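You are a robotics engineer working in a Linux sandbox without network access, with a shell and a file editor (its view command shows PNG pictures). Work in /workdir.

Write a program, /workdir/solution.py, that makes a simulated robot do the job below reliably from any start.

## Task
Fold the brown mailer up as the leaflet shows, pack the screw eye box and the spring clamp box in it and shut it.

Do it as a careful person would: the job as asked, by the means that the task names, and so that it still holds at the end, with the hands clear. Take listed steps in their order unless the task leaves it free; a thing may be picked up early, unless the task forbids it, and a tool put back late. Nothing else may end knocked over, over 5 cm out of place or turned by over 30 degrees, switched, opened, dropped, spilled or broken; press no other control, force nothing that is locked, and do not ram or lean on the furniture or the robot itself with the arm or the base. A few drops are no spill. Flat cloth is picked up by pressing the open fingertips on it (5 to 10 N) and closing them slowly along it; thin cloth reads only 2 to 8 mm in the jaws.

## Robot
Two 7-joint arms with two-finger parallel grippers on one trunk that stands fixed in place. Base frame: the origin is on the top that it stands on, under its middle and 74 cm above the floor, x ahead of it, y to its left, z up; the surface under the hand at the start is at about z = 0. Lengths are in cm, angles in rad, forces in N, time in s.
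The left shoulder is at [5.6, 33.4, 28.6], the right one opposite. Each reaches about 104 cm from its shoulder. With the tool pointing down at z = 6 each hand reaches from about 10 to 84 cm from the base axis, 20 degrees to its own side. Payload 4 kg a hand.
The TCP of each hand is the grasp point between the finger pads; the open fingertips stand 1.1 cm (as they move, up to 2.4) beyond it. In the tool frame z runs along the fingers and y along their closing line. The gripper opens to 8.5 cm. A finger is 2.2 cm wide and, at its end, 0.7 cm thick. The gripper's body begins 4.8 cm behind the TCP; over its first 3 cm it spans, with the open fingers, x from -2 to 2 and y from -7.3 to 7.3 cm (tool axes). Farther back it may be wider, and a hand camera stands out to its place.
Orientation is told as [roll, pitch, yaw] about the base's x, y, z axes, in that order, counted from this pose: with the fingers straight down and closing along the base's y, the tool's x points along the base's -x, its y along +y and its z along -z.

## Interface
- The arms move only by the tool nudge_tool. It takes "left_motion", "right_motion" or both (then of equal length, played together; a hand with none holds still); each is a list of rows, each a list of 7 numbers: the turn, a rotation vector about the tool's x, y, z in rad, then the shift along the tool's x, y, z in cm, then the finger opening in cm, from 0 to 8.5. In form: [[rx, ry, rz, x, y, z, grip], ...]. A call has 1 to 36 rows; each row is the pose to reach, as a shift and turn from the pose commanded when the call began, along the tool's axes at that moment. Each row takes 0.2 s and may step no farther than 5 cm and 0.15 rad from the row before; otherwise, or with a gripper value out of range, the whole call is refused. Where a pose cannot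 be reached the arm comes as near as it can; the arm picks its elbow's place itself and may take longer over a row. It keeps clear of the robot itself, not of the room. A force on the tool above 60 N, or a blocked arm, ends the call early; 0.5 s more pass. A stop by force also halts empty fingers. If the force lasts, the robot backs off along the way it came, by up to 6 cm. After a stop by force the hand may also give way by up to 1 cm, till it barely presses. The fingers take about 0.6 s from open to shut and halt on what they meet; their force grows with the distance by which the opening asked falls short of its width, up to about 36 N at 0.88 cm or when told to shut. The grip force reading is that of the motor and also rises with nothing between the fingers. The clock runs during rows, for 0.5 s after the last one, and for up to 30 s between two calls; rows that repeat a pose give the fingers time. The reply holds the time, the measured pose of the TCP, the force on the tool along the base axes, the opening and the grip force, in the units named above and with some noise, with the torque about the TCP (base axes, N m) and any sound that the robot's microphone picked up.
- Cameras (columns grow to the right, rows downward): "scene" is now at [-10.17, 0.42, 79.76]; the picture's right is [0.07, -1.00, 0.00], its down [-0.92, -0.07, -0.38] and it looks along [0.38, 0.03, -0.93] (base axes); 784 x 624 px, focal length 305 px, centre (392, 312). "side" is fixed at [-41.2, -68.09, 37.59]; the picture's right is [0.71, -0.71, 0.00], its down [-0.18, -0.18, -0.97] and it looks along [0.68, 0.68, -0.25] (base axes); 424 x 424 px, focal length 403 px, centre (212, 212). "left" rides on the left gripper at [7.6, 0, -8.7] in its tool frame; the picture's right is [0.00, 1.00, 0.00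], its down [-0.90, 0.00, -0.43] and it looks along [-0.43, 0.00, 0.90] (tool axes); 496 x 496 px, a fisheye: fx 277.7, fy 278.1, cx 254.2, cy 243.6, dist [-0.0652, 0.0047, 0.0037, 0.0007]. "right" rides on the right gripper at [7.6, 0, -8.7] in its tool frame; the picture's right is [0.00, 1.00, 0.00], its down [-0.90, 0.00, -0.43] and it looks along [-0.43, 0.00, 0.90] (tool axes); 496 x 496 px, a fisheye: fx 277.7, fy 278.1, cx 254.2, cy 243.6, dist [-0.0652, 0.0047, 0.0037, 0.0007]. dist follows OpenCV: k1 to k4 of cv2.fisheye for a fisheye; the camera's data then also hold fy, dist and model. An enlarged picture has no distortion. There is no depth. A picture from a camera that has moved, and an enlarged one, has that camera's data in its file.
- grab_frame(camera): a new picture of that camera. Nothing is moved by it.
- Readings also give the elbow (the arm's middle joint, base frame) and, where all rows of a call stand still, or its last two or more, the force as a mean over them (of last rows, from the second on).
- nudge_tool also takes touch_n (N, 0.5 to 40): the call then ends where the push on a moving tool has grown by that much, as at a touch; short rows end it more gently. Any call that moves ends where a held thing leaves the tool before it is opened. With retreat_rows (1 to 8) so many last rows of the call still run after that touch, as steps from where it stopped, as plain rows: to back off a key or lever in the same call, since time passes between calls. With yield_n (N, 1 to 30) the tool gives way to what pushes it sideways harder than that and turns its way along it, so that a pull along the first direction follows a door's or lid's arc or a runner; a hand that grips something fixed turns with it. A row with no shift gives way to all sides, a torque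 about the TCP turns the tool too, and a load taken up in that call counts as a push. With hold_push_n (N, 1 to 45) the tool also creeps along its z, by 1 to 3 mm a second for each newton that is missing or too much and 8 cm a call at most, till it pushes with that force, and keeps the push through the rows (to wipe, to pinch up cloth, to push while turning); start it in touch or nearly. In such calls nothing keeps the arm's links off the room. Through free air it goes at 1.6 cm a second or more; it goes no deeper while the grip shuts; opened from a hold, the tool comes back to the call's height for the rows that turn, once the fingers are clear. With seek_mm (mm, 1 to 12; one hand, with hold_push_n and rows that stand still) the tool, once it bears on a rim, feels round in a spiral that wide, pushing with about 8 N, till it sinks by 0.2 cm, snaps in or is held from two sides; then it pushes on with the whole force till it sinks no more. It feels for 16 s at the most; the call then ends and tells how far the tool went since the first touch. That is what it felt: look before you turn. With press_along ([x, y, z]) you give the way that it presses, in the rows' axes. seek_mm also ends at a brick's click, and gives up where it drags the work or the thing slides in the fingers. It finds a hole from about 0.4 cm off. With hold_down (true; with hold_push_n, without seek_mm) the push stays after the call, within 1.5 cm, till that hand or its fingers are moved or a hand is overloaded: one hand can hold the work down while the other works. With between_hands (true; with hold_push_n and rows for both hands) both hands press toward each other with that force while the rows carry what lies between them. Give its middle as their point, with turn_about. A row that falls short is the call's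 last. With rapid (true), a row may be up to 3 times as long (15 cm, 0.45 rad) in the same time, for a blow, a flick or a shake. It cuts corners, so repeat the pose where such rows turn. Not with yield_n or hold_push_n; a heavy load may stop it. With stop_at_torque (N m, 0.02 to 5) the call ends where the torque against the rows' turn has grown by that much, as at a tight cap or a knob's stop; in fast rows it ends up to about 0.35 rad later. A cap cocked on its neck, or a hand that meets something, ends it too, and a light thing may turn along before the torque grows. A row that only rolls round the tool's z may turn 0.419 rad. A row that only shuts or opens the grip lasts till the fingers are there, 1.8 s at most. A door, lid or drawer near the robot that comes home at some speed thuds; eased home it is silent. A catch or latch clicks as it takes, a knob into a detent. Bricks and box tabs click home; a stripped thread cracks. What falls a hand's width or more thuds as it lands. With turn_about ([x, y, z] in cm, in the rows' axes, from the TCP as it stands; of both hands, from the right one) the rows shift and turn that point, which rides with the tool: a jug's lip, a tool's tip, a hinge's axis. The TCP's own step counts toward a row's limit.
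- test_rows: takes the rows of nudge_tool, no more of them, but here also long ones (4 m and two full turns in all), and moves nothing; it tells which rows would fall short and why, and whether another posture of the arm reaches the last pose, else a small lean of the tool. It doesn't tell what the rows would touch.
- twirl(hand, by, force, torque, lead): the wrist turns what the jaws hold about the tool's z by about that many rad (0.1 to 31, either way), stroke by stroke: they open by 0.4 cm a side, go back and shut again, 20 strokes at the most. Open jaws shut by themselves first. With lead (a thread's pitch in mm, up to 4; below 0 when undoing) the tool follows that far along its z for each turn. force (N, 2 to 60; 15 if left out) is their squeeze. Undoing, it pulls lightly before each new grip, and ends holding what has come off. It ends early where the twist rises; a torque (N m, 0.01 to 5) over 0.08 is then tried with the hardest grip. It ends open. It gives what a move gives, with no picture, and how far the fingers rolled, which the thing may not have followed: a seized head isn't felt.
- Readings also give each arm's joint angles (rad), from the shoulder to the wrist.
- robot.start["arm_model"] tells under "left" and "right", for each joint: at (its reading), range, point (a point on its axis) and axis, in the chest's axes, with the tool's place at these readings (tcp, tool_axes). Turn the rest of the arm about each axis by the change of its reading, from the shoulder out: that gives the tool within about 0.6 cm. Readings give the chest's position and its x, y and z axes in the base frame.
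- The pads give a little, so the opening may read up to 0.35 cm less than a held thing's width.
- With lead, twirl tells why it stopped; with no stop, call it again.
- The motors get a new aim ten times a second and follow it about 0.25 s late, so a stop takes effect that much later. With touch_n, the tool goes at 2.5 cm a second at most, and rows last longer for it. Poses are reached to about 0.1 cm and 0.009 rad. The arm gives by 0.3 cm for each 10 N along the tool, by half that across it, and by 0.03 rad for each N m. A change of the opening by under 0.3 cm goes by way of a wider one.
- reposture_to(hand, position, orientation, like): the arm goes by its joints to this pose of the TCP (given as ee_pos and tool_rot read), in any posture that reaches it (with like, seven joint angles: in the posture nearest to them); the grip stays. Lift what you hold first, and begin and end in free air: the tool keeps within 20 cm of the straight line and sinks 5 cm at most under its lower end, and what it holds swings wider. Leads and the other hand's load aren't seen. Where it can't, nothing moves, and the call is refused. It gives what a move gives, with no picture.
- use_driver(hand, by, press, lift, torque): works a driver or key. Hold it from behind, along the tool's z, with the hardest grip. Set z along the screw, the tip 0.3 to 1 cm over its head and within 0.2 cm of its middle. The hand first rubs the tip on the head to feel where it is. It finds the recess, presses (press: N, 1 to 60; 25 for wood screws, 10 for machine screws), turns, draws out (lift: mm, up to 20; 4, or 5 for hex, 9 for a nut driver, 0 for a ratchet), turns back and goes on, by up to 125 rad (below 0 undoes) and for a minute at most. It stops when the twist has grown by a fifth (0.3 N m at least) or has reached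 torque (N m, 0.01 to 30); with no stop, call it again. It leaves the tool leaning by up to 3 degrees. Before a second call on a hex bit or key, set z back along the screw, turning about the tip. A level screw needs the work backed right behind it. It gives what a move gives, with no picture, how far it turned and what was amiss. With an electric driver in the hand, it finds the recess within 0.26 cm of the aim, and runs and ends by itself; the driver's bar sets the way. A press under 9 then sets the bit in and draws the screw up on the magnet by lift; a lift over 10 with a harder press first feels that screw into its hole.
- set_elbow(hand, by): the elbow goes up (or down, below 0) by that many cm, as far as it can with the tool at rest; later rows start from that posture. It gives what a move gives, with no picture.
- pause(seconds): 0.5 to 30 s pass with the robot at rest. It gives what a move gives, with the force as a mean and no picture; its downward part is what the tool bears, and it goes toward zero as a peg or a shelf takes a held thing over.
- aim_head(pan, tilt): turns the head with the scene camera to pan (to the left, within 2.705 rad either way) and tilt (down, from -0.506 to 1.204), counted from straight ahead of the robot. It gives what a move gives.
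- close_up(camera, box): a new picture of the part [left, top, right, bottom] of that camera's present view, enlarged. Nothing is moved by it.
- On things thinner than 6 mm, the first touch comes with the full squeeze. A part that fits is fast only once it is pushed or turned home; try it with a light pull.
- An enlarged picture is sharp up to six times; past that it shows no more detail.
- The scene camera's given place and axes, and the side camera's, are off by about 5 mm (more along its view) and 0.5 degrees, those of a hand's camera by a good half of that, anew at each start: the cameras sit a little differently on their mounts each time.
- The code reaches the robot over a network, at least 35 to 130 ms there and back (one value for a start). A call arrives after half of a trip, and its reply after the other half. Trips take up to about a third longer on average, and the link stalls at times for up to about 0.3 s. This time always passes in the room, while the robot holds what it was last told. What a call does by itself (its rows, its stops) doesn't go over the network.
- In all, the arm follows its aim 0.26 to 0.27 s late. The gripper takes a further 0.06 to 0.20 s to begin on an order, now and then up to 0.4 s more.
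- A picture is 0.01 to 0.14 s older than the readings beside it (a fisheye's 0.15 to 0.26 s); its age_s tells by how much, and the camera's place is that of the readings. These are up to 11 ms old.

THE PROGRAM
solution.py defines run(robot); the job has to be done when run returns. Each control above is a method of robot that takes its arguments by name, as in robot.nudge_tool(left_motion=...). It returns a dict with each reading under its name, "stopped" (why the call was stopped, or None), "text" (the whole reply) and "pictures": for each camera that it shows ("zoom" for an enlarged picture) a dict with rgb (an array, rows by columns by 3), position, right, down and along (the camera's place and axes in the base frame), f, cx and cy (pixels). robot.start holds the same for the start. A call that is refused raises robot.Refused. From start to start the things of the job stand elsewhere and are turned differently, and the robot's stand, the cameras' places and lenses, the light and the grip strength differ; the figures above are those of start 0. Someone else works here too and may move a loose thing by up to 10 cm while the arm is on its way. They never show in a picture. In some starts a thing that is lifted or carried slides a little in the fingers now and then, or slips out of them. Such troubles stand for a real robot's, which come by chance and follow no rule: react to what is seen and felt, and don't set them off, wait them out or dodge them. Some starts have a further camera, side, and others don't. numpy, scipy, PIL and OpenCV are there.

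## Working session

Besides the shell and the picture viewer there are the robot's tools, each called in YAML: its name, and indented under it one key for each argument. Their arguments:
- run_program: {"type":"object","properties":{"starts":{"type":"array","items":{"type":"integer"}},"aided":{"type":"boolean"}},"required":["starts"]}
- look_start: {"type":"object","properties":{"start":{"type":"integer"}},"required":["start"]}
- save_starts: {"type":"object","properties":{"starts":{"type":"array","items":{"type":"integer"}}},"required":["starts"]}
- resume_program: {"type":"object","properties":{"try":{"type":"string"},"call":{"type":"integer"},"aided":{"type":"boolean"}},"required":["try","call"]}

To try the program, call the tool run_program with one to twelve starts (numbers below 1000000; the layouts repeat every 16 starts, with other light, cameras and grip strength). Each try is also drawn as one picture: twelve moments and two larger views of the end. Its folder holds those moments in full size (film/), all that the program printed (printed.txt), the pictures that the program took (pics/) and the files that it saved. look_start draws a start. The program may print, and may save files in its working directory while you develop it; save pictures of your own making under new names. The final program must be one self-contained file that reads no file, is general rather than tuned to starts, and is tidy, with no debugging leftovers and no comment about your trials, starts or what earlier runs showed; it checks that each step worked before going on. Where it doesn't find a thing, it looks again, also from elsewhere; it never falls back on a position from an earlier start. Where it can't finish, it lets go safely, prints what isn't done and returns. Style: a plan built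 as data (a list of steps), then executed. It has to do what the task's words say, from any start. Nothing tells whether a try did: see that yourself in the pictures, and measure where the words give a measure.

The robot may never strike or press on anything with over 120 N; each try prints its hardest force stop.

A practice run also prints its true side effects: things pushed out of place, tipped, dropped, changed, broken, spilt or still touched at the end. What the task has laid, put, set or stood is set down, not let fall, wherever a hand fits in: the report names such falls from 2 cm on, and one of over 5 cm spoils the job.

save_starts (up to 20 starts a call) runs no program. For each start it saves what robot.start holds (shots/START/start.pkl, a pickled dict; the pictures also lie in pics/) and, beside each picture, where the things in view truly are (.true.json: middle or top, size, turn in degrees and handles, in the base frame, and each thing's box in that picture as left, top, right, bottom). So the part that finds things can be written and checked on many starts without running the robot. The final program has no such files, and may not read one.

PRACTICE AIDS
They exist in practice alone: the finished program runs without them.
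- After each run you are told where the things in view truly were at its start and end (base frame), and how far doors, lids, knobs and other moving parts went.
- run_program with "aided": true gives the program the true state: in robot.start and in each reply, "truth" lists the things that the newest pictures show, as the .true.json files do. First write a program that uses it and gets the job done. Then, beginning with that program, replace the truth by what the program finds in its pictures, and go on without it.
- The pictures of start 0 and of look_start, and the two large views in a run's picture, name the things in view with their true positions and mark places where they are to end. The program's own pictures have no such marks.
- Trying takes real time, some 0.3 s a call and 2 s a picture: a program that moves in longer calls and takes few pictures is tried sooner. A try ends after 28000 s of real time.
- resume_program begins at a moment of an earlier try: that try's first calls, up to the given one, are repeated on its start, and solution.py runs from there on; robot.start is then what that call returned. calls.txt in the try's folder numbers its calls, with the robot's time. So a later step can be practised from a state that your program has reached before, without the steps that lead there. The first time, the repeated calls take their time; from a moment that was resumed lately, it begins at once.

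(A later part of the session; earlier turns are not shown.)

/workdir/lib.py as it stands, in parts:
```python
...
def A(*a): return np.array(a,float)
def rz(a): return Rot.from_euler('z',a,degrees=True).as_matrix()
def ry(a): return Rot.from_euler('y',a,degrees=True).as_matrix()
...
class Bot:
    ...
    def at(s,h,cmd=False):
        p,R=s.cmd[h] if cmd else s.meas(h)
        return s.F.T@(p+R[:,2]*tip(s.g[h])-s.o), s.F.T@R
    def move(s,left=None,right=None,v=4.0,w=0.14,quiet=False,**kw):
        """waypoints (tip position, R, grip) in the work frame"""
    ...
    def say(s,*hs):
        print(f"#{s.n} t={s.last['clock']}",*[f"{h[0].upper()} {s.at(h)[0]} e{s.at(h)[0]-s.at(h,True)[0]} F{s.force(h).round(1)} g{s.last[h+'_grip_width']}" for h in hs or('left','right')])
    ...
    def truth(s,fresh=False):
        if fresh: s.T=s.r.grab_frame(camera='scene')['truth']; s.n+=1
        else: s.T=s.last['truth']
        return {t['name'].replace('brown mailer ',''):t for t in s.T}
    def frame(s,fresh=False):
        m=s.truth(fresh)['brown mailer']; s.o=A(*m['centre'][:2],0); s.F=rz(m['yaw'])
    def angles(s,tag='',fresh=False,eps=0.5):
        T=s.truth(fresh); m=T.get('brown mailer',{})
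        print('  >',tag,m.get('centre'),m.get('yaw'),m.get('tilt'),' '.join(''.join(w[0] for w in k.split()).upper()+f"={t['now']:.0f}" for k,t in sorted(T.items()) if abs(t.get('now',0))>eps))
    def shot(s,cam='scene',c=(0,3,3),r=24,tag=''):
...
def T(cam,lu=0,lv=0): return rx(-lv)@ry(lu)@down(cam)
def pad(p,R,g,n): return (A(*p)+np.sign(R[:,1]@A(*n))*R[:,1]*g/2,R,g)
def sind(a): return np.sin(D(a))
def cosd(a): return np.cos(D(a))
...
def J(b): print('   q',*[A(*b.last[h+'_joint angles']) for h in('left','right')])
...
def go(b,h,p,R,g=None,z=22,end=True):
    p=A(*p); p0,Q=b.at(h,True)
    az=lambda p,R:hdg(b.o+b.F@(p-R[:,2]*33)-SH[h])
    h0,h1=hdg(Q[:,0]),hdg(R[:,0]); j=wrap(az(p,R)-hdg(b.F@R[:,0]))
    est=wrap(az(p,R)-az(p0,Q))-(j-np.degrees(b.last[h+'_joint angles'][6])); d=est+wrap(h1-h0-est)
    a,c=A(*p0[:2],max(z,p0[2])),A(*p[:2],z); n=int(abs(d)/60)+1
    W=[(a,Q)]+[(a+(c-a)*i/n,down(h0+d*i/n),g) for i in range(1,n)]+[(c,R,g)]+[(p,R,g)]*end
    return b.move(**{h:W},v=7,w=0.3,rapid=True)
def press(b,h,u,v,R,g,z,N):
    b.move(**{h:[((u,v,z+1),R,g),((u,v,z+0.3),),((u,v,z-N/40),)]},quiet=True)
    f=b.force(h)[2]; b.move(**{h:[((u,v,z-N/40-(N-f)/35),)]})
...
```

resume_program:
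  try: "016_start2"
  call: 36
  aided: true

```text
start 2: the program ran to its end; ended at 96 s after 12 calls; force stops 0; side effects: parcel front is still touched; parcel left dust is still touched; picture: runs/023_start2/film.png
truly, at the start (base frame, cm): brown mailer middle [24.8, -12.2, 0.2], turned 114.0 degrees; screw eye box middle [19.1, -37.0, 1.0], turned 74.0 degrees; brown mailer inside top [24.4, -12.4, 0.3], turned 114.0 degrees; spring clamp box middle [21.8, 23.3, 0.9], turned 58.0 degrees; brown mailer front wall middle [32.2, -8.9, 0.2], turned to 0.0 degrees (shut 90.0, open 0.0); brown mailer left inner wall middle [32.2, -28.8, 0.2], turned to 0.0 degrees (shut 90.0, open 0.0); brown mailer left front ear middle [36.7, -19.3, 0.2], turned to -0.0 degrees (shut 90.0, open 0.0); brown mailer right front ear middle [27.4, 1.4, 0.2], turned to -0.0 degrees (shut 90.0, open 0.0); brown mailer left wall top middle [31.0, -26.1, 0.2], turned to 0.0 degrees (shut 90.0, open 0.0); brown mailer left outer wall middle [29.7, -23.2, 0.2], turned to -0.0 degrees (shut 90.0, open 0.0)
truly, at the end (base frame, cm): brown mailer middle [26.9, 5.1, 4.6], turned 165.0 degrees; screw eye box middle [19.1, -37.0, 1.0], turned 74.0 degrees; brown mailer inside top [26.8, 4.7, 4.7], turned 165.0 degrees; spring clamp box middle [21.8, 23.3, 0.9], turned 58.0 degrees; brown mailer left lid wing middle [32.6, -12.9, 1.2], turned to -2.1 degrees (shut 90.0, open 0.0); brown mailer left front ear middle [39.3, 7.2, 8.7], turned to 0.0 degrees (shut 90.0, open 0.0); brown mailer front wall middle [28.3, 10.1, 8.8], turned to 74.7 degrees (shut 90.0, open 0.0); brown mailer left outer wall middle [38.6, 1.9, 4.6], turned to 0.0 degrees (shut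 90.0, open 0.0); brown mailer left back ear middle [35.9, -5.3, 2.6], turned to 0.1 degrees (shut 90.0, open 0.0); brown mailer lid middle [22.8, -10.1, 1.3], turned to 4.8 degrees (shut 90.0, open 0.0); brown mailer left wall top middle [41.6, 1.1, 4.6], turned to 0.0 degrees (shut 90.0, open 0.0); brown mailer tuck flap middle [20.8, -17.4, 0.4], turned to 2.0 degrees (shut 90.0, open 0.0); brown mailer left inner wall middle [44.5, 0.3, 4.6], turned to 0.0 degrees (shut 90.0, open 0.0); brown mailer back wall middle [24.9, -2.5, 2.6], turned to 2.9 degrees (shut 90.0, open 0.0); brown mailer right front ear middle [17.3, 13.1, 8.7], turned to -0.0 degrees (shut 90.0, open 0.0); brown mailer right outer wall middle [15.3, 8.3, 4.6], turned to 0.0 degrees (shut 90.0, open 0.0)
truly, parts that move: brown mailer front wall turns from 90 (shut) to 0 (open) degrees: 0 at the start, 0 to 89.9 on the way, 74.7 at the end; brown mailer left inner wall turns from 90 (shut) to 0 (open) degrees: 0 at the start, 0 to 0 on the way, 0 at the end; brown mailer left front ear turns from 90 (shut) to 0 (open) degrees: -0 at the start, -0 to -0 on the way, 0 at the end; brown mailer right front ear turns from 90 (shut) to 0 (open) degrees: -0 at the start, -0 to -0 on the way, -0 at the end; brown mailer left wall top turns from 90 (shut) to 0 (open) degrees: 0 at the start, 0 to 0 on the way, 0 at the end; brown mailer left outer wall turns from 90 (shut) to 0 (open) degrees: -0 at the start, -0 to 0.1 on the way, 0 at the end; brown mailer right outer wall turns from 90 (shut) to 0 (open) degrees: 0.1 at the start, 0 to 0.1 on the way, 0 at the end; brown mailer back wall turns from 90 (shut) to 0 (open) degrees: -0 at the start, -0 to 2.9 on the way, 2.9 at the end
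#2 t=87.1 L [-6.37 -6.34  7.  ] e[-0.37  0.46  0.  ] F[ 0.5 -0.   0.3] g4.95
   q [ 0.52  0.57 -0.39  1.95  0.33  0.69 -0.74] [ 0.66 -0.03  0.2   2.2   0.01  0.98 -1.18]
#3 t=89.5 L [-5.97 -5.23  0.99] e[ 0.03  0.17 -0.21] F[1.4 0.4 3.8] g0.3
  >  [25.9, 0.3, 0.2] 159.0 0 FW=90
#4 t=90.9 L [ -4.67 -10.71   1.2 ] e[-0.01  0.25 -0.  ] F[ 0.5 -0.5  0.4] g0.3
  >  [27.0, 5.0, 0.3] 165.0 1 BW=1 FW=89
#5 t=92.0 L [-5.81 -5.28  6.96] e[ 0.12  0.3  -0.24] F[-0.4  1.   0.8] g0.3
  >  [26.9, 5.0, 4.9] 165.0 13 BW=2 FW=77
#7 t=94.3 R [-9.84 18.49  5.75] e[-0.18  0.1   0.31] F[-0.4  0.5  0.5] g5.0
#8 t=95.7 R [-9.9  17.42  1.05] e[-0.25  0.04  0.31] F[0.1 0.8 1.2] g5.0
  >  [26.9, 5.1, 4.6] 165.0 15 BW=3 FW=75 LLW=-2 L=5 TF=2
{'name': 'brown mailer left lid wing', 'centre': [32.6, -12.8, 1.2], 'handles': [[34.1, -14.4, 1.0]], 'moves': 'turns', 'axis': [-0.26, -0.96, -0.13], 'pivot': [30.8, -12.1, 1.3], 'now': -2.2, 'shut_open': [90.0, 0.0]}
```

```bash
cd /workdir; ./last
```

```text
13:38:03
runs/023_start2
48 96.2 s close_up
```

View /workdir/v/sheet.jpg

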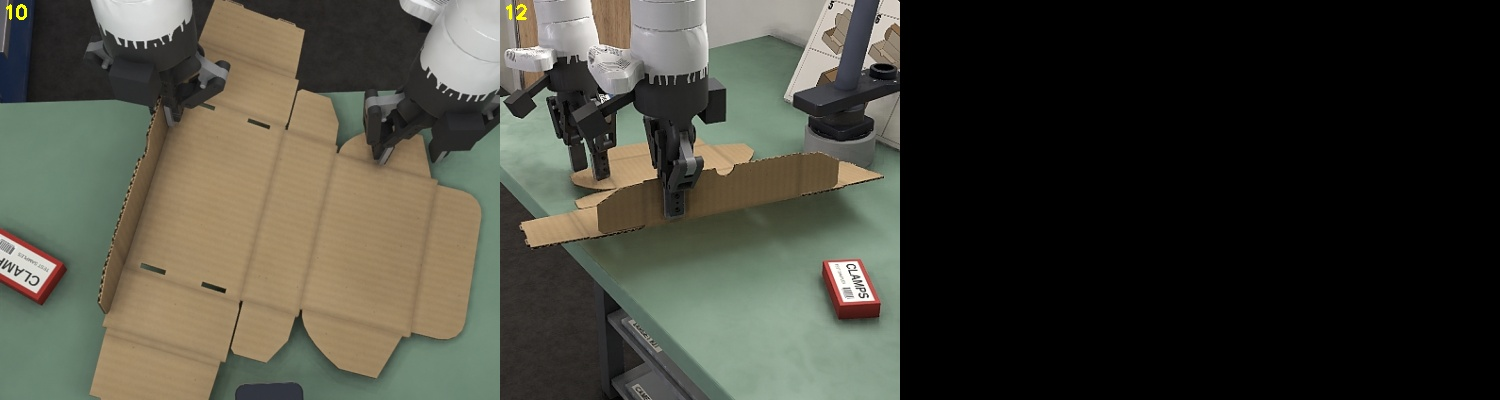

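```bash
cd /workdir; cat > e1.py <<'E'
def run(robot):
    b=Bot(robot); b.o=A(27,5,0); b.F=rz(165); g=8.5
    C=A(0,-5.4,2.2)
    def H(lean,C=C): R=T(180,0,-lean); return (C+A(-6,0,0)-R[:,2]*0.9,R,0)
    def W(t,a,dl,push=0):
        s=t+a; hd=np.interp(s,[15,60],[20,0]); al=np.interp(s,[30,70],[14,4]); n=A(-sind(hd),cosd(hd),0); R=rz(hd)@T(180,0,al)
        E=C+A(-10.5,10.8*cosd(t)+14.3*cosd(s),10.8*sind(t)+14.3*sind(s))
        return pad(E+R[:,2]*dl-n*push,R,np.interp(s,[25,60],[8.5,3.5]),-n)
    b.move(right=[W(0,0,-8,-2)])
    b.move(left=[H(25,C+A(0,0,2)),H(36)]); b.angles(); print(b.truth(True)['left lid wing']['centre'])
    b.move(right=[W(0,0,1.3,-1),W(0,0,1.3,0.3)],v=2.5); b.angles()
    for t,l,dl in((10,36,1.3),(20,30,1.4),(30,25,1.7),(40,13,2.2)):
        b.move(left=[H(l)],right=[W(t,0,dl,0.3)],v=2); b.angles()
    for a in(15,30,45,60,72):
        b.move(left=[H(13)]*2,right=[W(40,a-7,2.2),W(40,a,2.2)],v=2); b.angles()
    b.shot(); b.shot('side')
E
./mk e1.py
```

```text
(no output)
```

resume_program:
  try: "023_start2"
  call: 43
  aided: true

```text
start 2: the program ran to its end; ended at 110 s after 17 calls; force stops 0; side effects: parcel front is still touched; picture: runs/024_start2/film.png
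truly, at the start (base frame, cm): brown mailer middle [24.8, -12.2, 0.2], turned 114.0 degrees; screw eye box middle [19.1, -37.0, 1.0], turned 74.0 degrees; brown mailer inside top [24.4, -12.4, 0.3], turned 114.0 degrees; spring clamp box middle [21.8, 23.3, 0.9], turned 58.0 degrees; brown mailer front wall middle [32.2, -8.9, 0.2], turned to 0.0 degrees (shut 90.0, open 0.0); brown mailer left inner wall middle [32.2, -28.8, 0.2], turned to 0.0 degrees (shut 90.0, open 0.0); brown mailer left front ear middle [36.7, -19.3, 0.2], turned to -0.0 degrees (shut 90.0, open 0.0); brown mailer right front ear middle [27.4, 1.4, 0.2], turned to -0.0 degrees (shut 90.0, open 0.0); brown mailer left wall top middle [31.0, -26.1, 0.2], turned to 0.0 degrees (shut 90.0, open 0.0); brown mailer left outer wall middle [29.7, -23.2, 0.2], turned to -0.0 degrees (shut 90.0, open 0.0)
truly, at the end (base frame, cm): brown mailer middle [27.2, 5.2, 1.8], turned 165.0 degrees; screw eye box middle [19.1, -37.0, 1.0], turned 74.0 degrees; brown mailer inside top [27.1, 4.8, 1.9], turned 165.0 degrees; spring clamp box middle [21.8, 23.3, 0.9], turned 58.0 degrees; brown mailer left front ear middle [39.7, 8.1, 4.8], turned to 0.0 degrees (shut 90.0, open 0.0); brown mailer front wall middle [28.7, 11.0, 5.0], turned to 70.5 degrees (shut 90.0, open 0.0); brown mailer left outer wall middle [38.9, 2.2, 1.7], turned to 0.0 degrees (shut 90.0, open 0.0); brown mailer left wall top middle [41.9, 1.4, 1.7], turned to 0.0 degrees (shut 90.0, open 0.0); brown mailer left inner wall middle [44.8, 0.6, 1.7], turned to 0.0 degrees (shut 90.0, open 0.0); brown mailer left back ear middle [36.1, -5.4, 1.0], turned to 0.1 degrees (shut 90.0, open 0.0); brown mailer back wall middle [25.1, -2.7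, 1.1], turned to 1.6 degrees (shut 90.0, open 0.0); brown mailer right front ear middle [17.7, 13.8, 5.0], turned to -0.0 degrees (shut 90.0, open 0.0); brown mailer right outer wall middle [15.4, 8.2, 1.9], turned to 0.0 degrees (shut 90.0, open 0.0); brown mailer right wall top middle [12.5, 9.0, 1.9], turned to -0.0 degrees (shut 90.0, open 0.0); brown mailer right back ear middle [14.2, 0.3, 1.2], turned to 0.2 degrees (shut 90.0, open 0.0); brown mailer left lid wing middle [33.0, -13.0, 0.6], turned to 0.1 degrees (shut 90.0, open 0.0)
truly, parts that move: brown mailer front wall turns from 90 (shut) to 0 (open) degrees: 0 at the start, 0 to 89.9 on the way, 70.5 at the end; brown mailer left inner wall turns from 90 (shut) to 0 (open) degrees: 0 at the start, 0 to 0 on the way, 0 at the end; brown mailer left front ear turns from 90 (shut) to 0 (open) degrees: -0 at the start, -0 to -0 on the way, 0 at the end; brown mailer right front ear turns from 90 (shut) to 0 (open) degrees: -0 at the start, -0 to -0 on the way, -0 at the end; brown mailer left wall top turns from 90 (shut) to 0 (open) degrees: 0 at the start, 0 to 0 on the way, 0 at the end; brown mailer left outer wall turns from 90 (shut) to 0 (open) degrees: -0 at the start, -0 to 0.1 on the way, 0 at the end; brown mailer right outer wall turns from 90 (shut) to 0 (open) degrees: 0.1 at the start, 0 to 0.1 on the way, 0 at the end; brown mailer back wall turns from 90 (shut) to 0 (open) degrees: -0 at the start, -0 to 1.7 on the way, 1.6 at the end
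#1 t=95.9 R [-10.37  19.32  11.08] e[ 0.07 -0.2   0.09] F[-0.3  0.1 -0.5] g8.53
#2 t=97.7 L [-6.22 -6.1   3.12] e[-0.22 -0.17  0.19] F[ 0.4  0.4 -1. ] g0.28
  >  [27.3, 5.2, 1.9] 165.0 5 BW=1 FW=49 L=1
[32.9, -13.1, 0.7]
#4 t=99.5 R [-8.81 15.07  1.91] e[ 0.06 -0.18 -0.05] F[ 0.4 -0.3 -0.4] g8.53
  >  [27.3, 5.2, 1.9] 165.0 5 BW=1 FW=49 L=1
#5 t=100.7 L [-6.21 -6.11  3.1 ] e[-0.21 -0.18  0.17] F[ 0.  -0.1 -0.2] g0.28 R [-8.85 14.72  6.37] e[ 0.03 -0.15  0.05] F[ 0.   0.7 -0.5] g8.53
  >  [27.3, 5.2, 1.9] 165.0 5 BW=1 FW=49 L=1
#6 t=102.1 L [-6.04 -5.97  3.19] e[-0.04 -0.12  0.21] F[ 0.1  0.4 -0.3] g0.28 R [-8.98 13.52 10.66] e[ 0.07 -0.13  0.21] F[ 0.4 -0.3 -0.2] g8.53
  >  [27.2, 5.1, 2.0] 165.0 5 BW=1 FW=55 L=1
#7 t=103.1 L [-6.1  -6.01  3.24] e[-0.1  -0.23  0.23] F[-0.1 -0.   0.4] g0.28 R [-9.44 12.01 14.26] e[0.03 0.04 0.22] F[-0.1 -0.3  0.1] g7.8
  >  [27.2, 5.2, 2.0] 165.0 5 BW=1 FW=60 L=1
#8 t=104.1 L [-6.04 -5.76  3.33] e[-0.04 -0.16  0.25] F[ 0.2 -0.4 -0.9] g0.28 R [-9.77  9.96 16.96] e[ 0.14 -0.07  0.15] F[-1.  -0.4 -0.9] g6.37
  >  [27.1, 5.2, 1.9] 165.0 6 BW=2 FW=71 L=2
#9 t=105.2 L [-6.05 -5.78  3.32] e[-0.05 -0.17  0.24] F[ 0.1  0.9 -0.3] g0.28 R [-10.07   8.54  19.12] e[ 0.34 -0.15  0.16] F[-0.6 -0.6  0.8] g4.18
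  >  [27.2, 5.2, 1.9] 165.0 6 BW=2 FW=71
#10 t=106.2 L [-6.06 -5.77  3.32] e[-0.06 -0.16  0.24] F[ 0.3  0.1 -1.1] g0.28 R [-10.25   5.62  20.43] e[ 0.25 -0.24 -0.08] F[-0.5 -0.7 -0.1] g3.52
  >  [27.2, 5.2, 1.9] 165.0 6 BW=2 FW=71
#11 t=107.3 L [-6.06 -5.77  3.32] e[-0.06 -0.16  0.24] F[ 0.7  0.3 -0.9] g0.28 R [-10.32   2.07  21.27] e[ 0.18 -0.15 -0.05] F[ 0.3 -1.2 -0.8] g3.52
  >  [27.2, 5.2, 1.9] 165.0 6 BW=2 FW=71
#12 t=108.3 L [-6.06 -5.77  3.32] e[-0.06 -0.16  0.24] F[ 0.1  0.2 -0.8] g0.28 R [-10.48  -1.63  21.27] e[ 0.02 -0.12  0.12] F[ 0.3  0.5 -0.5] g3.52
  >  [27.2, 5.2, 1.9] 165.0 6 BW=2 FW=71
   ! right hand out of reach, approached as far as the arm can: row 2 (row 2: the arm would meet the other arm; short by 0.4 cm and 0.0 rad)
#13 t=109.3 L [-6.01 -5.88  3.15] e[0. 0. 0.] F[-0.2 -2.4 -4. ] g0.28 R [-10.53  -3.91  20.72] e[0. 0. 0.] F[0.3 2.6 3.8] g3.59
  >  [27.2, 5.2, 1.8] 166.0 6 BW=2 FW=70
```

```bash
cd /workdir; ./last
```

```text
13:39:40
runs/024_start2
60 109.8 s close_up
```

View /workdir/v/sheet.jpg

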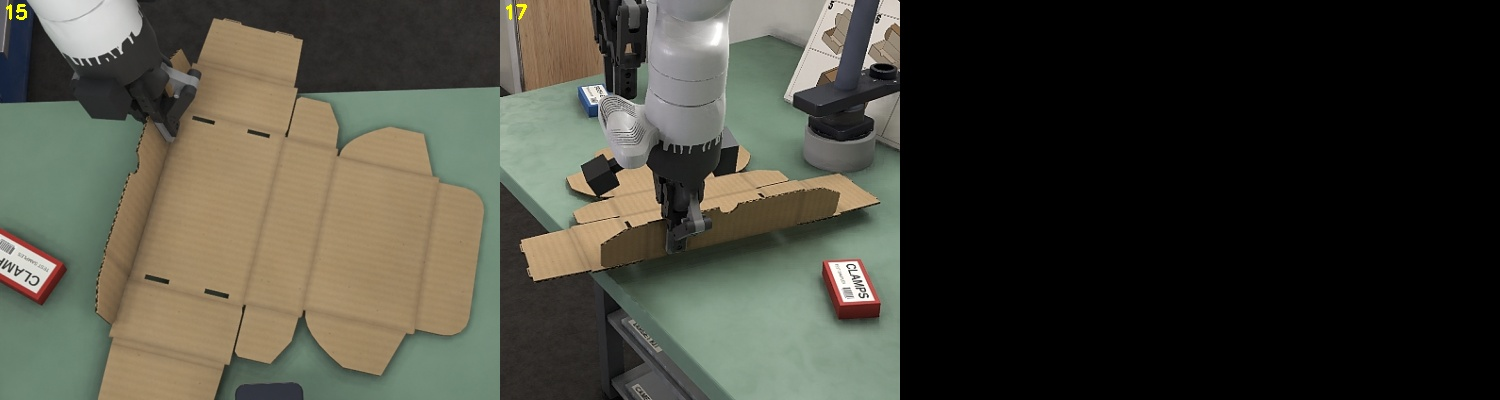

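```bash
cd /workdir
cat > e1.py <<'E'
def run(robot):
    b=Bot(robot); b.frame(); g=3.5
    b.move(left=[((-6,-6.5,1.5),None,5),((-6,-6.8,8),)]); b.frame()
    go(b,'left',(0,-1,8),T(-90,0,-25),5,z=12); J(b); press(b,'left',0,-0.5,T(-90,0,-25),5,0.75,25); b.frame(); b.angles()
    def bw(a,push,dl,al=6,g=3.5):
        hd=np.interp(a,[25,60],[20,0]); n=A(-sind(hd),cosd(hd),0); R=rz(hd)@T(180,0,al)
        E=A(-10.5,5.4+14.3*cosd(a),0.15+14.3*sind(a))
        return pad(E+R[:,2]*dl-n*push+o,R,g,-n)
    o=A(0,0,0)
    go(b,'right',*bw(0,-1,-3),z=12); b.move(right=[bw(0,-0.7,-0.5),bw(0,-0.7,0.65)],v=1.5)
    R=bw(0,0,0)[1]; pa=list(R.T@A(sind(20),-cosd(20),0))
    b.move(right=[bw(0,-0.7,0.65)]*7,hold_push_n=9,press_along=pa); b.angles()
    o=b.at('right')[0]-bw(0,0,0.3)[0]; print(o)
    b.move(right=[bw(a,0,0.3) for a in range(0,34,3)],v=1,hold_push_n=5,press_along=pa); b.angles()
    o=A(0,0,0)
    b.move(right=[bw(30,-3,0.3),bw(10,-1.5,0,30,5)]); b.angles(); b.say()
    b.move(right=[bw(0,-1,0,30,5),bw(0,1,0,30,5)],v=1.5); b.angles()
    def r(a): return bw(a,0,np.interp(a,[8,30],[1.8,2.5]),np.interp(a,[25,70],[30,5]),np.interp(a,[25,70],[6,4]))
    for S in((10,15,20),(27,34,42),(50,60,70),(80,90,100),(110,118)):
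        b.move(right=[r(a) for a in S],v=3); b.angles(fresh=S[0]>60)
    b.shot(); b.shot('side')
E
./mk e1.py
```

```text
(no output)
```

resume_program:
  try: "023_start2"
  call: 40
  aided: true

```text
start 2: the program ran to its end; ended at 117 s after 21 calls; force stops 1, the hardest at 60 N; side effects: parcel is still touched; picture: runs/025_start2/film.png
truly, at the start (base frame, cm): brown mailer middle [24.8, -12.2, 0.2], turned 114.0 degrees; screw eye box middle [19.1, -37.0, 1.0], turned 74.0 degrees; brown mailer inside top [24.4, -12.4, 0.3], turned 114.0 degrees; spring clamp box middle [21.8, 23.3, 0.9], turned 58.0 degrees; brown mailer front wall middle [32.2, -8.9, 0.2], turned to 0.0 degrees (shut 90.0, open 0.0); brown mailer left inner wall middle [32.2, -28.8, 0.2], turned to 0.0 degrees (shut 90.0, open 0.0); brown mailer left front ear middle [36.7, -19.3, 0.2], turned to -0.0 degrees (shut 90.0, open 0.0); brown mailer right front ear middle [27.4, 1.4, 0.2], turned to -0.0 degrees (shut 90.0, open 0.0); brown mailer left wall top middle [31.0, -26.1, 0.2], turned to 0.0 degrees (shut 90.0, open 0.0); brown mailer left outer wall middle [29.7, -23.2, 0.2], turned to -0.0 degrees (shut 90.0, open 0.0)
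truly, at the end (base frame, cm): brown mailer middle [27.0, 5.6, 0.2], turned 166.0 degrees; screw eye box middle [19.1, -37.0, 1.0], turned 74.0 degrees; brown mailer inside top [26.9, 5.2, 0.3], turned 166.0 degrees; spring clamp box middle [21.8, 23.3, 0.9], turned 58.0 degrees; brown mailer front wall middle [28.6, 11.9, 2.7], turned to 67.4 degrees (shut 90.0, open 0.0); brown mailer back wall middle [25.0, -2.3, 0.2], turned to -0.0 degrees (shut 90.0, open 0.0); brown mailer left front ear middle [39.6, 9.0, 2.6], turned to 0.0 degrees (shut 90.0, open 0.0); brown mailer left outer wall middle [38.7, 2.6, 0.2], turned to 0.6 degrees (shut 90.0, open 0.0); brown mailer right outer wall middle [15.3, 8.6, 0.2], turned to 0.6 degrees (shut 90.0, open 0.0); brown mailer right front ear middle [17.6, 14.6, 2.6], turned to -0.0 degrees (shut 90.0, open 0.0); brown mailer left wall top middle [41.7, 1.8, 0.2], turned to -0.0 degrees (shut 90.0, open 0.0); brown mailer left back ear middle [36.0, -5.0, 0.2], turned to 0.3 degrees (shut 90.0, open 0.0); brown mailer left inner wall middle [44.6, 1.1, 0.2], turned to -0.0 degrees (shut 90.0, open 0.0); brown mailer right back ear middle [14.0, 0.7, 0.2], turned to 0.6 degrees (shut 90.0, open 0.0); brown mailer right wall top middle [12.3, 9.4, 0.2], turned to -0.0 degrees (shut 90.0, open 0.0); brown mailer lid middle [23.0, -10.0, 0.2], turned to 0.1 degrees (shut 90.0, open 0.0)
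truly, parts that move: brown mailer front wall turns from 90 (shut) to 0 (open) degrees: 0 at the start, 0 to 89.9 on the way, 67.4 at the end; brown mailer left inner wall turns from 90 (shut) to 0 (open) degrees: 0 at the start, 0 to 0 on the way, -0 at the end; brown mailer left front ear turns from 90 (shut) to 0 (open) degrees: -0 at the start, -0 to -0 on the way, 0 at the end; brown mailer right front ear turns from 90 (shut) to 0 (open) degrees: -0 at the start, -0 to -0 on the way, -0 at the end; brown mailer left wall top turns from 90 (shut) to 0 (open) degrees: 0 at the start, 0 to 0 on the way, -0 at the end; brown mailer left outer wall turns from 90 (shut) to 0 (open) degrees: -0 at the start, -0 to 0.6 on the way, 0.6 at the end; brown mailer right outer wall turns from 90 (shut) to 0 (open) degrees: 0.1 at the start, 0 to 0.6 on the way, 0.6 at the end; brown mailer back wall turns from 90 (shut) to 0 (open) degrees: -0 at the start, -0 to 0.9 on the way, -0 at the end
#1 t=92.3 L [-5.69 -6.87  7.98] e[ 0.31 -0.07 -0.02] F[ 0.2 -0.6  0.2] g5.03
#2 t=94.7 L [-0.2  -1.12  8.06] e[-0.2  -0.12  0.06] F[ 0.4  0.4 -0.5] g5.03
   q [ 0.21  0.44 -0.36  2.33 -0.8   0.38 -1.09] [ 0.66 -0.03  0.2   2.2   0.01  0.98 -1.18]
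#4 t=97.5 L [-0.08 -0.54  0.65] e[-0.08 -0.04  0.76] F[ 0.3 -2.5 23.4] g5.23
  >  [27.1, 5.0, 0.2] 165.0 0 FW=68
#5 t=99.7 R [-10.37  19.39   3.57] e[-0.02  0.09  0.25] F[ 0.6 -0.9 -0.7] g3.45
#6 t=101.0 R [-10.34  18.73   0.24] e[-0.22  0.07  0.55] F[0.2 1.6 6.4] g3.55
#7 t=103.0 R [-10.16  18.02   0.19] e[0. 0. 0.] F[-3.5  7.3  7.1] g3.65
  >  [27.1, 5.0, 0.2] 165.0 0 FW=68
[-0.27 -0.02  0.16]
#8 t=106.0 R [-10.    14.91   7.88] e[0. 0. 0.] F[-0.6 -0.1 -0.7] g3.48
  >  [27.1, 5.0, 0.2] 165.0 0 FW=68
#9 t=107.9 R [-10.23  18.8    3.91] e[ 0.05 -0.06  0.03] F[-0.1  0.9  0.6] g4.98
  >  [27.1, 5.0, 0.2] 165.0 0 FW=68
#9 t=107.9 L [-0.07 -0.54  0.65] e[-0.07 -0.04  0.76] F[ 0.8 -2.5 24.8] g5.26 R [-10.23  18.8    3.91] e[ 0.05 -0.06  0.03] F[-0.1  0.9  0.6] g4.98
#10 t=109.4 R [-9.65 17.47  1.47] e[-0.23  0.75  0.07] F[-4.3 17.2  7.2] g5.36
  >  [27.1, 5.1, 0.2] 165.0 0 FW=68
   ! stopped in row 3 (left hand): the force on the tool passed its limit at 60 N (the readings are from after the stop); the commanded pose is now the measured one
#11 t=110.5 R [-9.55 16.62  2.53] e[0. 0. 0.] F[ 0.2  0.5 -0.1] g6.02
  >  [27.0, 5.6, 0.2] 166.0 0 FW=67 LLW=1 LOW=1 RBE=1 ROW=1
#12 t=112.1 R [-9.81 12.79  8.53] e[0.09 0.04 0.23] F[-0.1  0.6 -0.9] g5.24
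  >  [27.0, 5.6, 0.2] 166.0 0 FW=67 LLW=1 LOW=1 RBE=1 ROW=1
#13 t=113.6 R [-10.2    8.16  11.42] e[0.3  0.08 0.15] F[-0.1  0.5  0.6] g4.03
  >  [27.0, 5.6, 0.2] 166.0 0 FW=67 LLW=1 LOW=1 RBE=1 ROW=1
#14 t=115.0 R [-10.46   0.82  11.82] e[ 0.04  0.11 -0.1 ] F[ 0.4 -0.1  1.5] g4.03
  >  [27.0, 5.6, 0.2] 166.0 0 FW=67 LOW=1 RBE=1 ROW=1
#16 t=116.1 R [-10.48  -3.47  10.39] e[ 0.02  0.06 -0.07] F[0.4 0.8 0.1] g4.03
  >  [27.0, 5.6, 0.2] 166.0 0 FW=67 LOW=1 RBE=1 ROW=1
```

```bash
cd /workdir; ./last
```

```text
13:41:15
runs/025_start2
61 116.8 s close_up
```

View /workdir/v/sheet.jpg

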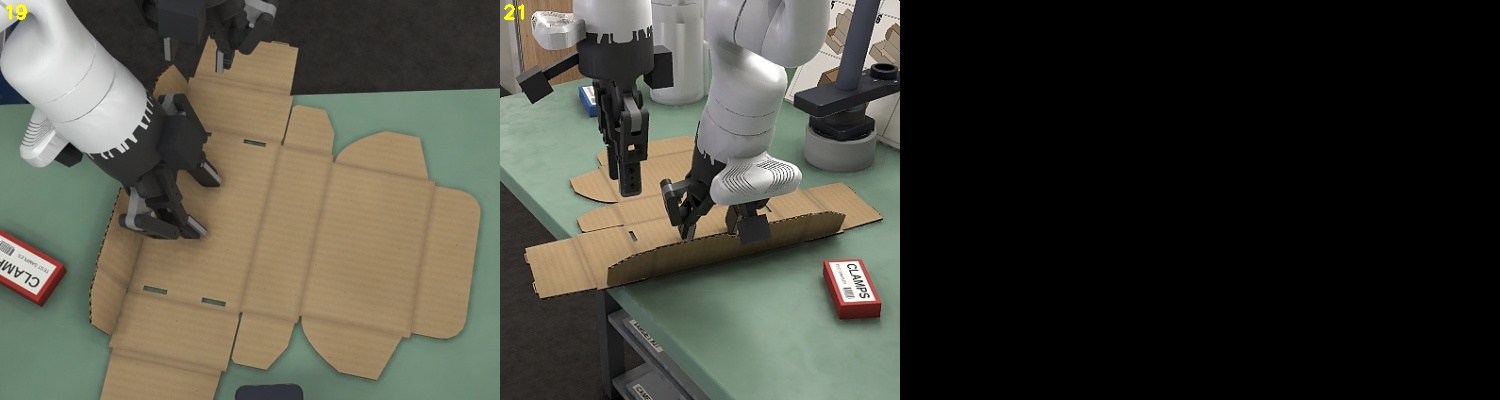

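```bash
cd /workdir
cat > e1.py <<'E'
def run(robot):
    b=Bot(robot); b.frame(); H,RH=b.at('left',True)
    def roll(a): P=A(14,0,0); return (P+ry(a)@(H-P),ry(a)@RH,0)
    def W(t,a,dl,push=0,dz=0):
        s=t+a; hd=np.interp(s,[25,60],[20,0]); al=np.interp(s,[30,70],[20,4]); n=A(-sind(hd),cosd(hd),0); R=rz(hd)@T(90,0,al)
        E=A(-10.5,-5.4+10.8*cosd(t)+14.3*cosd(s),dz+0.15+10.8*sind(t)+14.3*sind(s))
        return (E+R[:,2]*dl-n*push+R[:,0]*1.1,R,0)
    b.move(left=[roll(9)]); b.angles(); print(b.truth(True)['left lid wing']['centre'])
    go(b,'right',*W(7,0,1.8,-1.5),z=10); J(b)
    b.move(right=[W(7,0,1.8,0.3)],v=1.5); b.angles()
    b.move(left=[roll(5),roll(0)],right=[W(12,0,1.8,0.3),W(18,0,1.8,0.3)],v=2); b.angles()
    b.move(right=[W(25,0,2,0.2),W(27,8,2.2,0.1)],v=2); b.angles()
    for a in(22,36,50,62):
        b.move(right=[W(27,a-7,2.2),W(27,a,2.2)],v=2); b.angles(fresh=a>40)
        if b.truth()['brown mailer']['tilt']<5: break
    b.shot(); b.shot('side')
E
./mk e1.py
```

```text
(no output)
```

resume_program:
  try: "023_start2"
  call: 40
  aided: true

```text
start 2: the program ran to its end; ended at 103 s after 16 calls; force stops 0; side effects: parcel is still touched; parcel front is still touched; parcel lid is still touched; parcel flap is still touched; parcel left dust is still touched; picture: runs/026_start2/film.png
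truly, at the start (base frame, cm): brown mailer middle [24.8, -12.2, 0.2], turned 114.0 degrees; screw eye box middle [19.1, -37.0, 1.0], turned 74.0 degrees; brown mailer inside top [24.4, -12.4, 0.3], turned 114.0 degrees; spring clamp box middle [21.8, 23.3, 0.9], turned 58.0 degrees; brown mailer front wall middle [32.2, -8.9, 0.2], turned to 0.0 degrees (shut 90.0, open 0.0); brown mailer left inner wall middle [32.2, -28.8, 0.2], turned to 0.0 degrees (shut 90.0, open 0.0); brown mailer left front ear middle [36.7, -19.3, 0.2], turned to -0.0 degrees (shut 90.0, open 0.0); brown mailer right front ear middle [27.4, 1.4, 0.2], turned to -0.0 degrees (shut 90.0, open 0.0); brown mailer left wall top middle [31.0, -26.1, 0.2], turned to 0.0 degrees (shut 90.0, open 0.0); brown mailer left outer wall middle [29.7, -23.2, 0.2], turned to -0.0 degrees (shut 90.0, open 0.0)
truly, at the end (base frame, cm): brown mailer middle [27.1, 6.8, 3.9], turned 163.0 degrees; screw eye box middle [19.1, -37.0, 1.0], turned 74.0 degrees; brown mailer inside top [27.1, 6.6, 4.3], turned 163.0 degrees; spring clamp box middle [21.8, 23.3, 0.9], turned 58.0 degrees; brown mailer left lid wing middle [34.5, -1.9, 18.1], turned to 47.9 degrees (shut 90.0, open 0.0); brown mailer left front ear middle [39.1, 7.2, 2.8], turned to -0.1 degrees (shut 90.0, open 0.0); brown mailer front wall middle [28.2, 10.5, 2.9], turned to 133.7 degrees (shut 90.0, open 0.0); brown mailer left outer wall middle [38.7, 3.3, 3.9], turned to 0.1 degrees (shut 90.0, open 0.0); brown mailer left wall top middle [41.7, 2.4, 4.0], turned to 0.0 degrees (shut 90.0, open 0.0); brown mailer left back ear middle [36.5, -1.4, 10.0], turned to 0.1 degrees (shut 90.0, open 0.0); brown mailer lid middle [24.9, -0.5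, 17.7], turned to 13.4 degrees (shut 90.0, open 0.0); brown mailer tuck flap middle [24.4, -2.2, 25.1], turned to -1.5 degrees (shut 90.0, open 0.0); brown mailer back wall middle [25.6, 1.8, 10.1], turned to 19.9 degrees (shut 90.0, open 0.0); brown mailer left inner wall middle [44.6, 1.5, 4.0], turned to 0.0 degrees (shut 90.0, open 0.0); brown mailer right front ear middle [17.4, 13.8, 2.8], turned to -0.8 degrees (shut 90.0, open 0.0); brown mailer right outer wall middle [15.5, 10.3, 3.9], turned to 0.6 degrees (shut 90.0, open 0.0)
truly, parts that move: brown mailer front wall turns from 90 (shut) to 0 (open) degrees: 0 at the start, 0 to 133.8 on the way, 133.7 at the end; brown mailer left inner wall turns from 90 (shut) to 0 (open) degrees: 0 at the start, 0 to 0 on the way, 0 at the end; brown mailer left front ear turns from 90 (shut) to 0 (open) degrees: -0 at the start, -0.1 to -0 on the way, -0.1 at the end; brown mailer right front ear turns from 90 (shut) to 0 (open) degrees: -0 at the start, -0.8 to -0 on the way, -0.8 at the end; brown mailer left wall top turns from 90 (shut) to 0 (open) degrees: 0 at the start, 0 to 0 on the way, 0 at the end; brown mailer left outer wall turns from 90 (shut) to 0 (open) degrees: -0 at the start, -0 to 0.1 on the way, 0.1 at the end; brown mailer right outer wall turns from 90 (shut) to 0 (open) degrees: 0.1 at the start, 0 to 2.7 on the way, 0.6 at the end; brown mailer back wall turns from 90 (shut) to 0 (open) degrees: -0 at the start, -0 to 19.9 on the way, 19.9 at the end
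#1 t=92.0 L [-5.41 -5.3   4.11] e[ 0.08  0.04 -0.22] F[ 0.1 -1.   0.6] g0.28
  >  [26.7, 5.0, 2.3] 165.0 9 FW=89 ROW=3 RWT=3
[32.3, -13.3, 3.5]
#3 t=94.1 R [-11.26  21.28   1.45] e[-0.1  -0.04  0.31] F[-0.3  0.1  0.1] g0.0
   q [ 0.68  0.49 -0.14  2.23  0.46  0.32 -0.97] [-0.12  0.6  -0.3   2.41 -0.96  0.22 -0.66]
#4 t=95.1 R [-10.83  19.81   1.49] e[-0.29  0.18  0.35] F[-0.6  4.2  0.1] g0.0
  >  [26.7, 5.4, 2.2] 165.0 8 BW=1 FW=89 ROW=3
#5 t=96.6 L [-5.83 -5.42  1.11] e[ 0.1  -0.08 -0.11] F[ 1.6 -1.7 -0.5] g0.3 R [-10.98  18.55   6.27] e[-0.44 -0.03  0.43] F[-1.6  2.2 -1.2] g0.0
  >  [26.9, 5.3, 1.6] 164.0 15 BW=5 FW=105 LLW=4 L=4 ROW=1
#6 t=98.0 R [-10.75  16.15  11.15] e[-0.18 -0.05  0.33] F[-0.6  1.8 -0.8] g0.0
  >  [27.1, 5.7, 2.7] 164.0 28 BW=6 FW=118 LLW=4 L=4 ROW=1
#7 t=99.2 R [-10.82  14.39  13.92] e[-0.26  0.19  0.46] F[-2.   4.4  3. ] g0.0
  >  [27.0, 6.2, 3.2] 163.0 33 BW=7 FW=124 LLW=7 L=5 ROW=1
#8 t=100.5 R [-10.91  11.67  16.07] e[-0.41  0.13  0.59] F[-1.2  4.5  3.6] g0.0
  >  [27.1, 6.6, 3.7] 164.0 40 BW=8 FW=131 LLW=17 L=6 ROW=1 TF=-2
#9 t=101.5 R [-10.66   8.55  17.4 ] e[-0.16  0.17  0.68] F[-3.7  3.6  3.3] g0.0
  >  [27.1, 6.7, 3.8] 163.0 42 BW=13 FW=133 LLW=40 L=12 RFE=-1 ROW=1 TF=-2
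#11 t=102.7 R [-10.81   5.6   17.91] e[-0.31  0.18  0.83] F[-3.3  4.2  4. ] g0.0
  >  [27.1, 6.8, 3.9] 163.0 44 BW=20 FW=134 LLW=48 L=13 RFE=-1 ROW=1 TF=-2
```

```bash
cd /workdir; ./last
```

```text
13:42:51
runs/026_start2
56 103.3 s close_up
```

View /workdir/v/sheet.jpg

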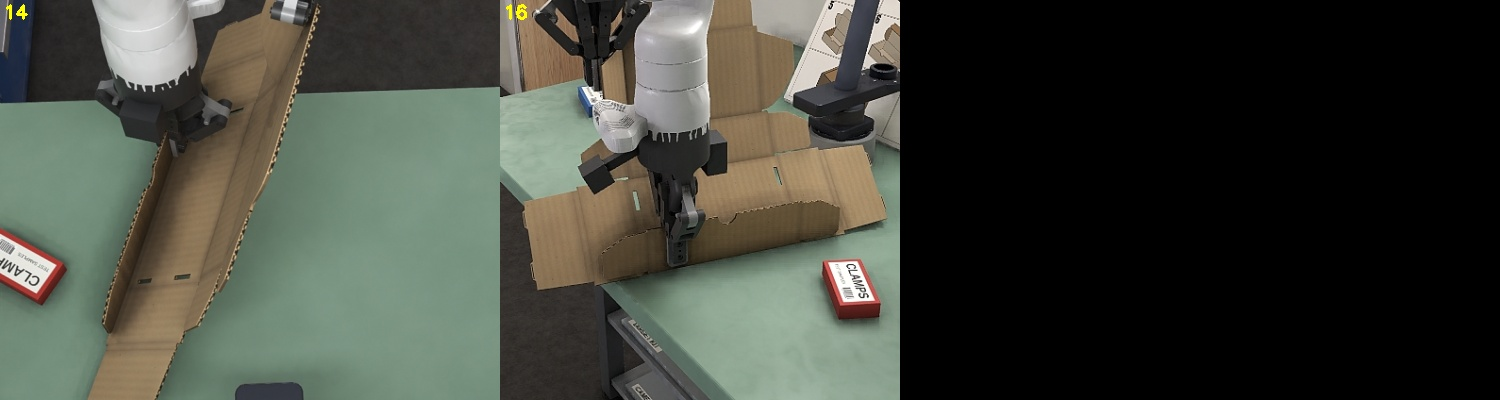

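```bash
cd /workdir
cat > e1.py <<'E'
def run(robot):
    b=Bot(robot); b.o=A(27,5,0); b.F=rz(165)
    b.move(right=[((-11,16,17),),((-18,24,12),)]); b.angles()
    b.move(left=[((-6,-6,1.5),None,5)]); b.angles('rest'); b.frame()
    b.move(left=[((-6,-7,8),)])
    go(b,'right',(-5,8,6),T(90,0,10),6,z=12); press(b,'right',-5,8,T(90,0,10),6,0.45,25); b.frame()
    def fw(a,r=4.3): R=T(180,0,0); return (A(-5,-5.4-r*cosd(a)-0.15*sind(a)-0.65,0.15+r*sind(a)-0.15*cosd(a)),R,0)
    b.move(left=[((-5,-11,8),None,0),((-5,-10,4),)]); 
    for top in(140,155,168):
        b.move(left=[fw(a) for a in np.linspace(80,top,7)],v=2); b.angles()
        b.move(left=[fw(a,4.6) for a in np.linspace(top,60,7)],v=2); b.angles('rest')
E
./mk e1.py
```

```text
(no output)
```

resume_program:
  try: "026_start2"
  call: 51
  aided: true

```text
start 2: the program ran to its end; ended at 131 s after 13 calls; force stops 0; side effects: parcel back is still touched; parcel left back ear is still touched; picture: runs/027_start2/film.png
truly, at the start (base frame, cm): brown mailer middle [24.8, -12.2, 0.2], turned 114.0 degrees; screw eye box middle [19.1, -37.0, 1.0], turned 74.0 degrees; brown mailer inside top [24.4, -12.4, 0.3], turned 114.0 degrees; spring clamp box middle [21.8, 23.3, 0.9], turned 58.0 degrees; brown mailer front wall middle [32.2, -8.9, 0.2], turned to 0.0 degrees (shut 90.0, open 0.0); brown mailer left inner wall middle [32.2, -28.8, 0.2], turned to 0.0 degrees (shut 90.0, open 0.0); brown mailer left front ear middle [36.7, -19.3, 0.2], turned to -0.0 degrees (shut 90.0, open 0.0); brown mailer right front ear middle [27.4, 1.4, 0.2], turned to -0.0 degrees (shut 90.0, open 0.0); brown mailer left wall top middle [31.0, -26.1, 0.2], turned to 0.0 degrees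 (shut 90.0, open 0.0); brown mailer left outer wall middle [29.7, -23.2, 0.2], turned to -0.0 degrees (shut 90.0, open 0.0)
truly, at the end (base frame, cm): brown mailer middle [27.0, 5.0, 0.3], turned 165.0 degrees; screw eye box middle [19.1, -37.0, 1.0], turned 74.0 degrees; brown mailer inside top [26.9, 4.6, 0.4], turned 165.0 degrees; spring clamp box middle [21.8, 23.3, 0.9], turned 58.0 degrees; brown mailer back wall middle [24.9, -2.9, 0.2], turned to 1.4 degrees (shut 90.0, open 0.0); brown mailer left back ear middle [35.9, -5.7, 0.2], turned to 0.4 degrees (shut 90.0, open 0.0); brown mailer front wall middle [28.5, 10.5, 3.1], turned to 82.2 degrees (shut 90.0, open 0.0); brown mailer left front ear middle [39.5, 7.6, 3.0], turned to -1.5 degrees (shut 90.0, open 0.0); brown mailer left lid wing middle [32.5, -13.3, 0.9], turned to 20.8 degrees (shut 90.0, open 0.0); brown mailer lid middle [22.8, -10.6, 0.2], turned to 0.4 degrees (shut 90.0, open 0.0); brown mailer left outer wall middle [38.7, 1.9, 0.3], turned to 0.1 degrees (shut 90.0, open 0.0); brown mailer left wall top middle [41.7, 1.1, 0.3], turned to -0.0 degrees (shut 90.0, open 0.0); brown mailer left inner wall middle [44.6, 0.3, 0.3], turned to -0.0 degrees (shut 90.0, open 0.0); brown mailer tuck flap middle [20.9, -18.0, 0.2], turned to -0.4 degrees (shut 90.0, open 0.0); brown mailer right back ear middle [14.0, 0.2, 0.2], turned to 1.1 degrees (shut 90.0, open 0.0); brown mailer right front ear middle [17.6, 13.5, 3.0], turned to -1.5 degrees (shut 90.0, open 0.0)
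truly, parts that move: brown mailer front wall turns from 90 (shut) to 0 (open) degrees: 0 at the start, 0 to 143.3 on the way, 82.2 at the end; brown mailer left inner wall turns from 90 (shut) to 0 (open) degrees: 0 at the start, 0 to 0 on the way, -0 at the end; brown mailer left front ear turns from 90 (shut) to 0 (open) degrees: -0 at the start, -7.8 to -0 on the way, -1.5 at the end; brown mailer right front ear turns from 90 (shut) to 0 (open) degrees: -0 at the start, -7.8 to -0 on the way, -1.5 at the end; brown mailer left wall top turns from 90 (shut) to 0 (open) degrees: 0 at the start, 0 to 0 on the way, -0 at the end; brown mailer left outer wall turns from 90 (shut) to 0 (open) degrees: -0 at the start, -0 to 0.6 on the way, 0.1 at the end; brown mailer right outer wall turns from 90 (shut) to 0 (open) degrees: 0.1 at the start, 0 to 2.7 on the way, 0 at the end; brown mailer back wall turns from 90 (shut) to 0 (open) degrees: -0 at the start, -0 to 19.9 on the way, 1.4 at the end
#1 t=104.6 R [-17.94  23.99  11.5 ] e[ 0.06 -0.01 -0.5 ] F[0.6 0.1 0.1] g0.0
  >  [26.9, 5.0, 0.2] 165.0 1 BW=2 FW=89 LLW=21 LOW=1 RBE=1 RFE=-1 RWT=1
#2 t=106.2 L [-6.21 -5.92  1.57] e[-0.21  0.08  0.07] F[-0.4  0.1  0.1] g5.0
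  > rest [27.2, 5.3, 0.3] 165.0 2 BW=2 FW=76 LLW=21 LOW=1 RBE=1 RFE=-1 RWT=1
#3 t=107.2 L [-6.24 -6.94  8.2 ] e[-0.24  0.06  0.2 ] F[-0.4 -0.4 -0.5] g5.0
   ! right hand out of reach, approached as far as the arm can: row 10 (row 10: joint 6, 7 at its end (1 is at the shoulder); short by 0.6 cm and 0.157 rad)
#4 t=110.8 R [-13.23  18.66  11.66] e[0. 0. 0.] F[ 0.1  0.  -0.1] g6.07
#6 t=117.1 R [-5.41  7.92  0.37] e[-0.41 -0.08  0.81] F[-1.5  0.2 17.3] g6.3
#7 t=118.5 L [ -5.19 -10.02   4.11] e[-0.19 -0.02  0.11] F[0.9 0.2 0.2] g0.0
#8 t=120.8 L [-5.26 -3.16  3.2 ] e[-0.26 -0.3   0.17] F[ 0.9 -6.1  2.2] g0.0
  >  [27.1, 5.3, 0.5] 165.0 4 BW=4 FW=136 LFE=-2 LLW=21 RBE=1 RFE=-2
#9 t=122.8 L [-5.26 -8.29  4.07] e[-0.26  0.19  0.01] F[0.8 0.  0.6] g0.0
  > rest [27.1, 5.3, 0.4] 165.0 3 BW=3 FW=78 LFE=-1 LLW=21 RBE=1 RFE=-1
#10 t=124.9 L [-5.28 -3.02  2.34] e[-0.28 -0.81  0.24] F[ -1.  -16.    7.9] g0.0
  >  [27.0, 5.0, 0.2] 165.0 0 FW=140 LFE=-5 LLW=21 RBE=1 RFE=-5
#11 t=126.9 L [-5.1  -8.36  4.08] e[-0.1   0.12  0.02] F[ 0.1 -0.2  0. ] g0.0
  > rest [27.0, 5.0, 0.3] 165.0 1 BW=1 FW=80 LFE=-1 LLW=21 RBE=1 RFE=-1
#12 t=128.9 L [-5.21 -2.62  2.33] e[-0.21 -0.74  1.14] F[  6.4 -19.4  29.2] g0.0
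  >  [27.0, 5.0, 0.2] 165.0 0 FW=143 LFE=-8 LLW=21 RBE=1 RFE=-8
#13 t=131.0 L [-5.27 -8.29  4.04] e[-0.27  0.18 -0.02] F[-0.1  0.9  0.1] g0.0
  > rest [27.0, 5.0, 0.3] 165.0 1 BW=1 FW=82 LFE=-2 LLW=21 RBE=1 RFE=-2
```

```bash
cd /workdir; ./last
```

```text
13:44:37
runs/027_start2
64 131.0 s nudge_tool
```

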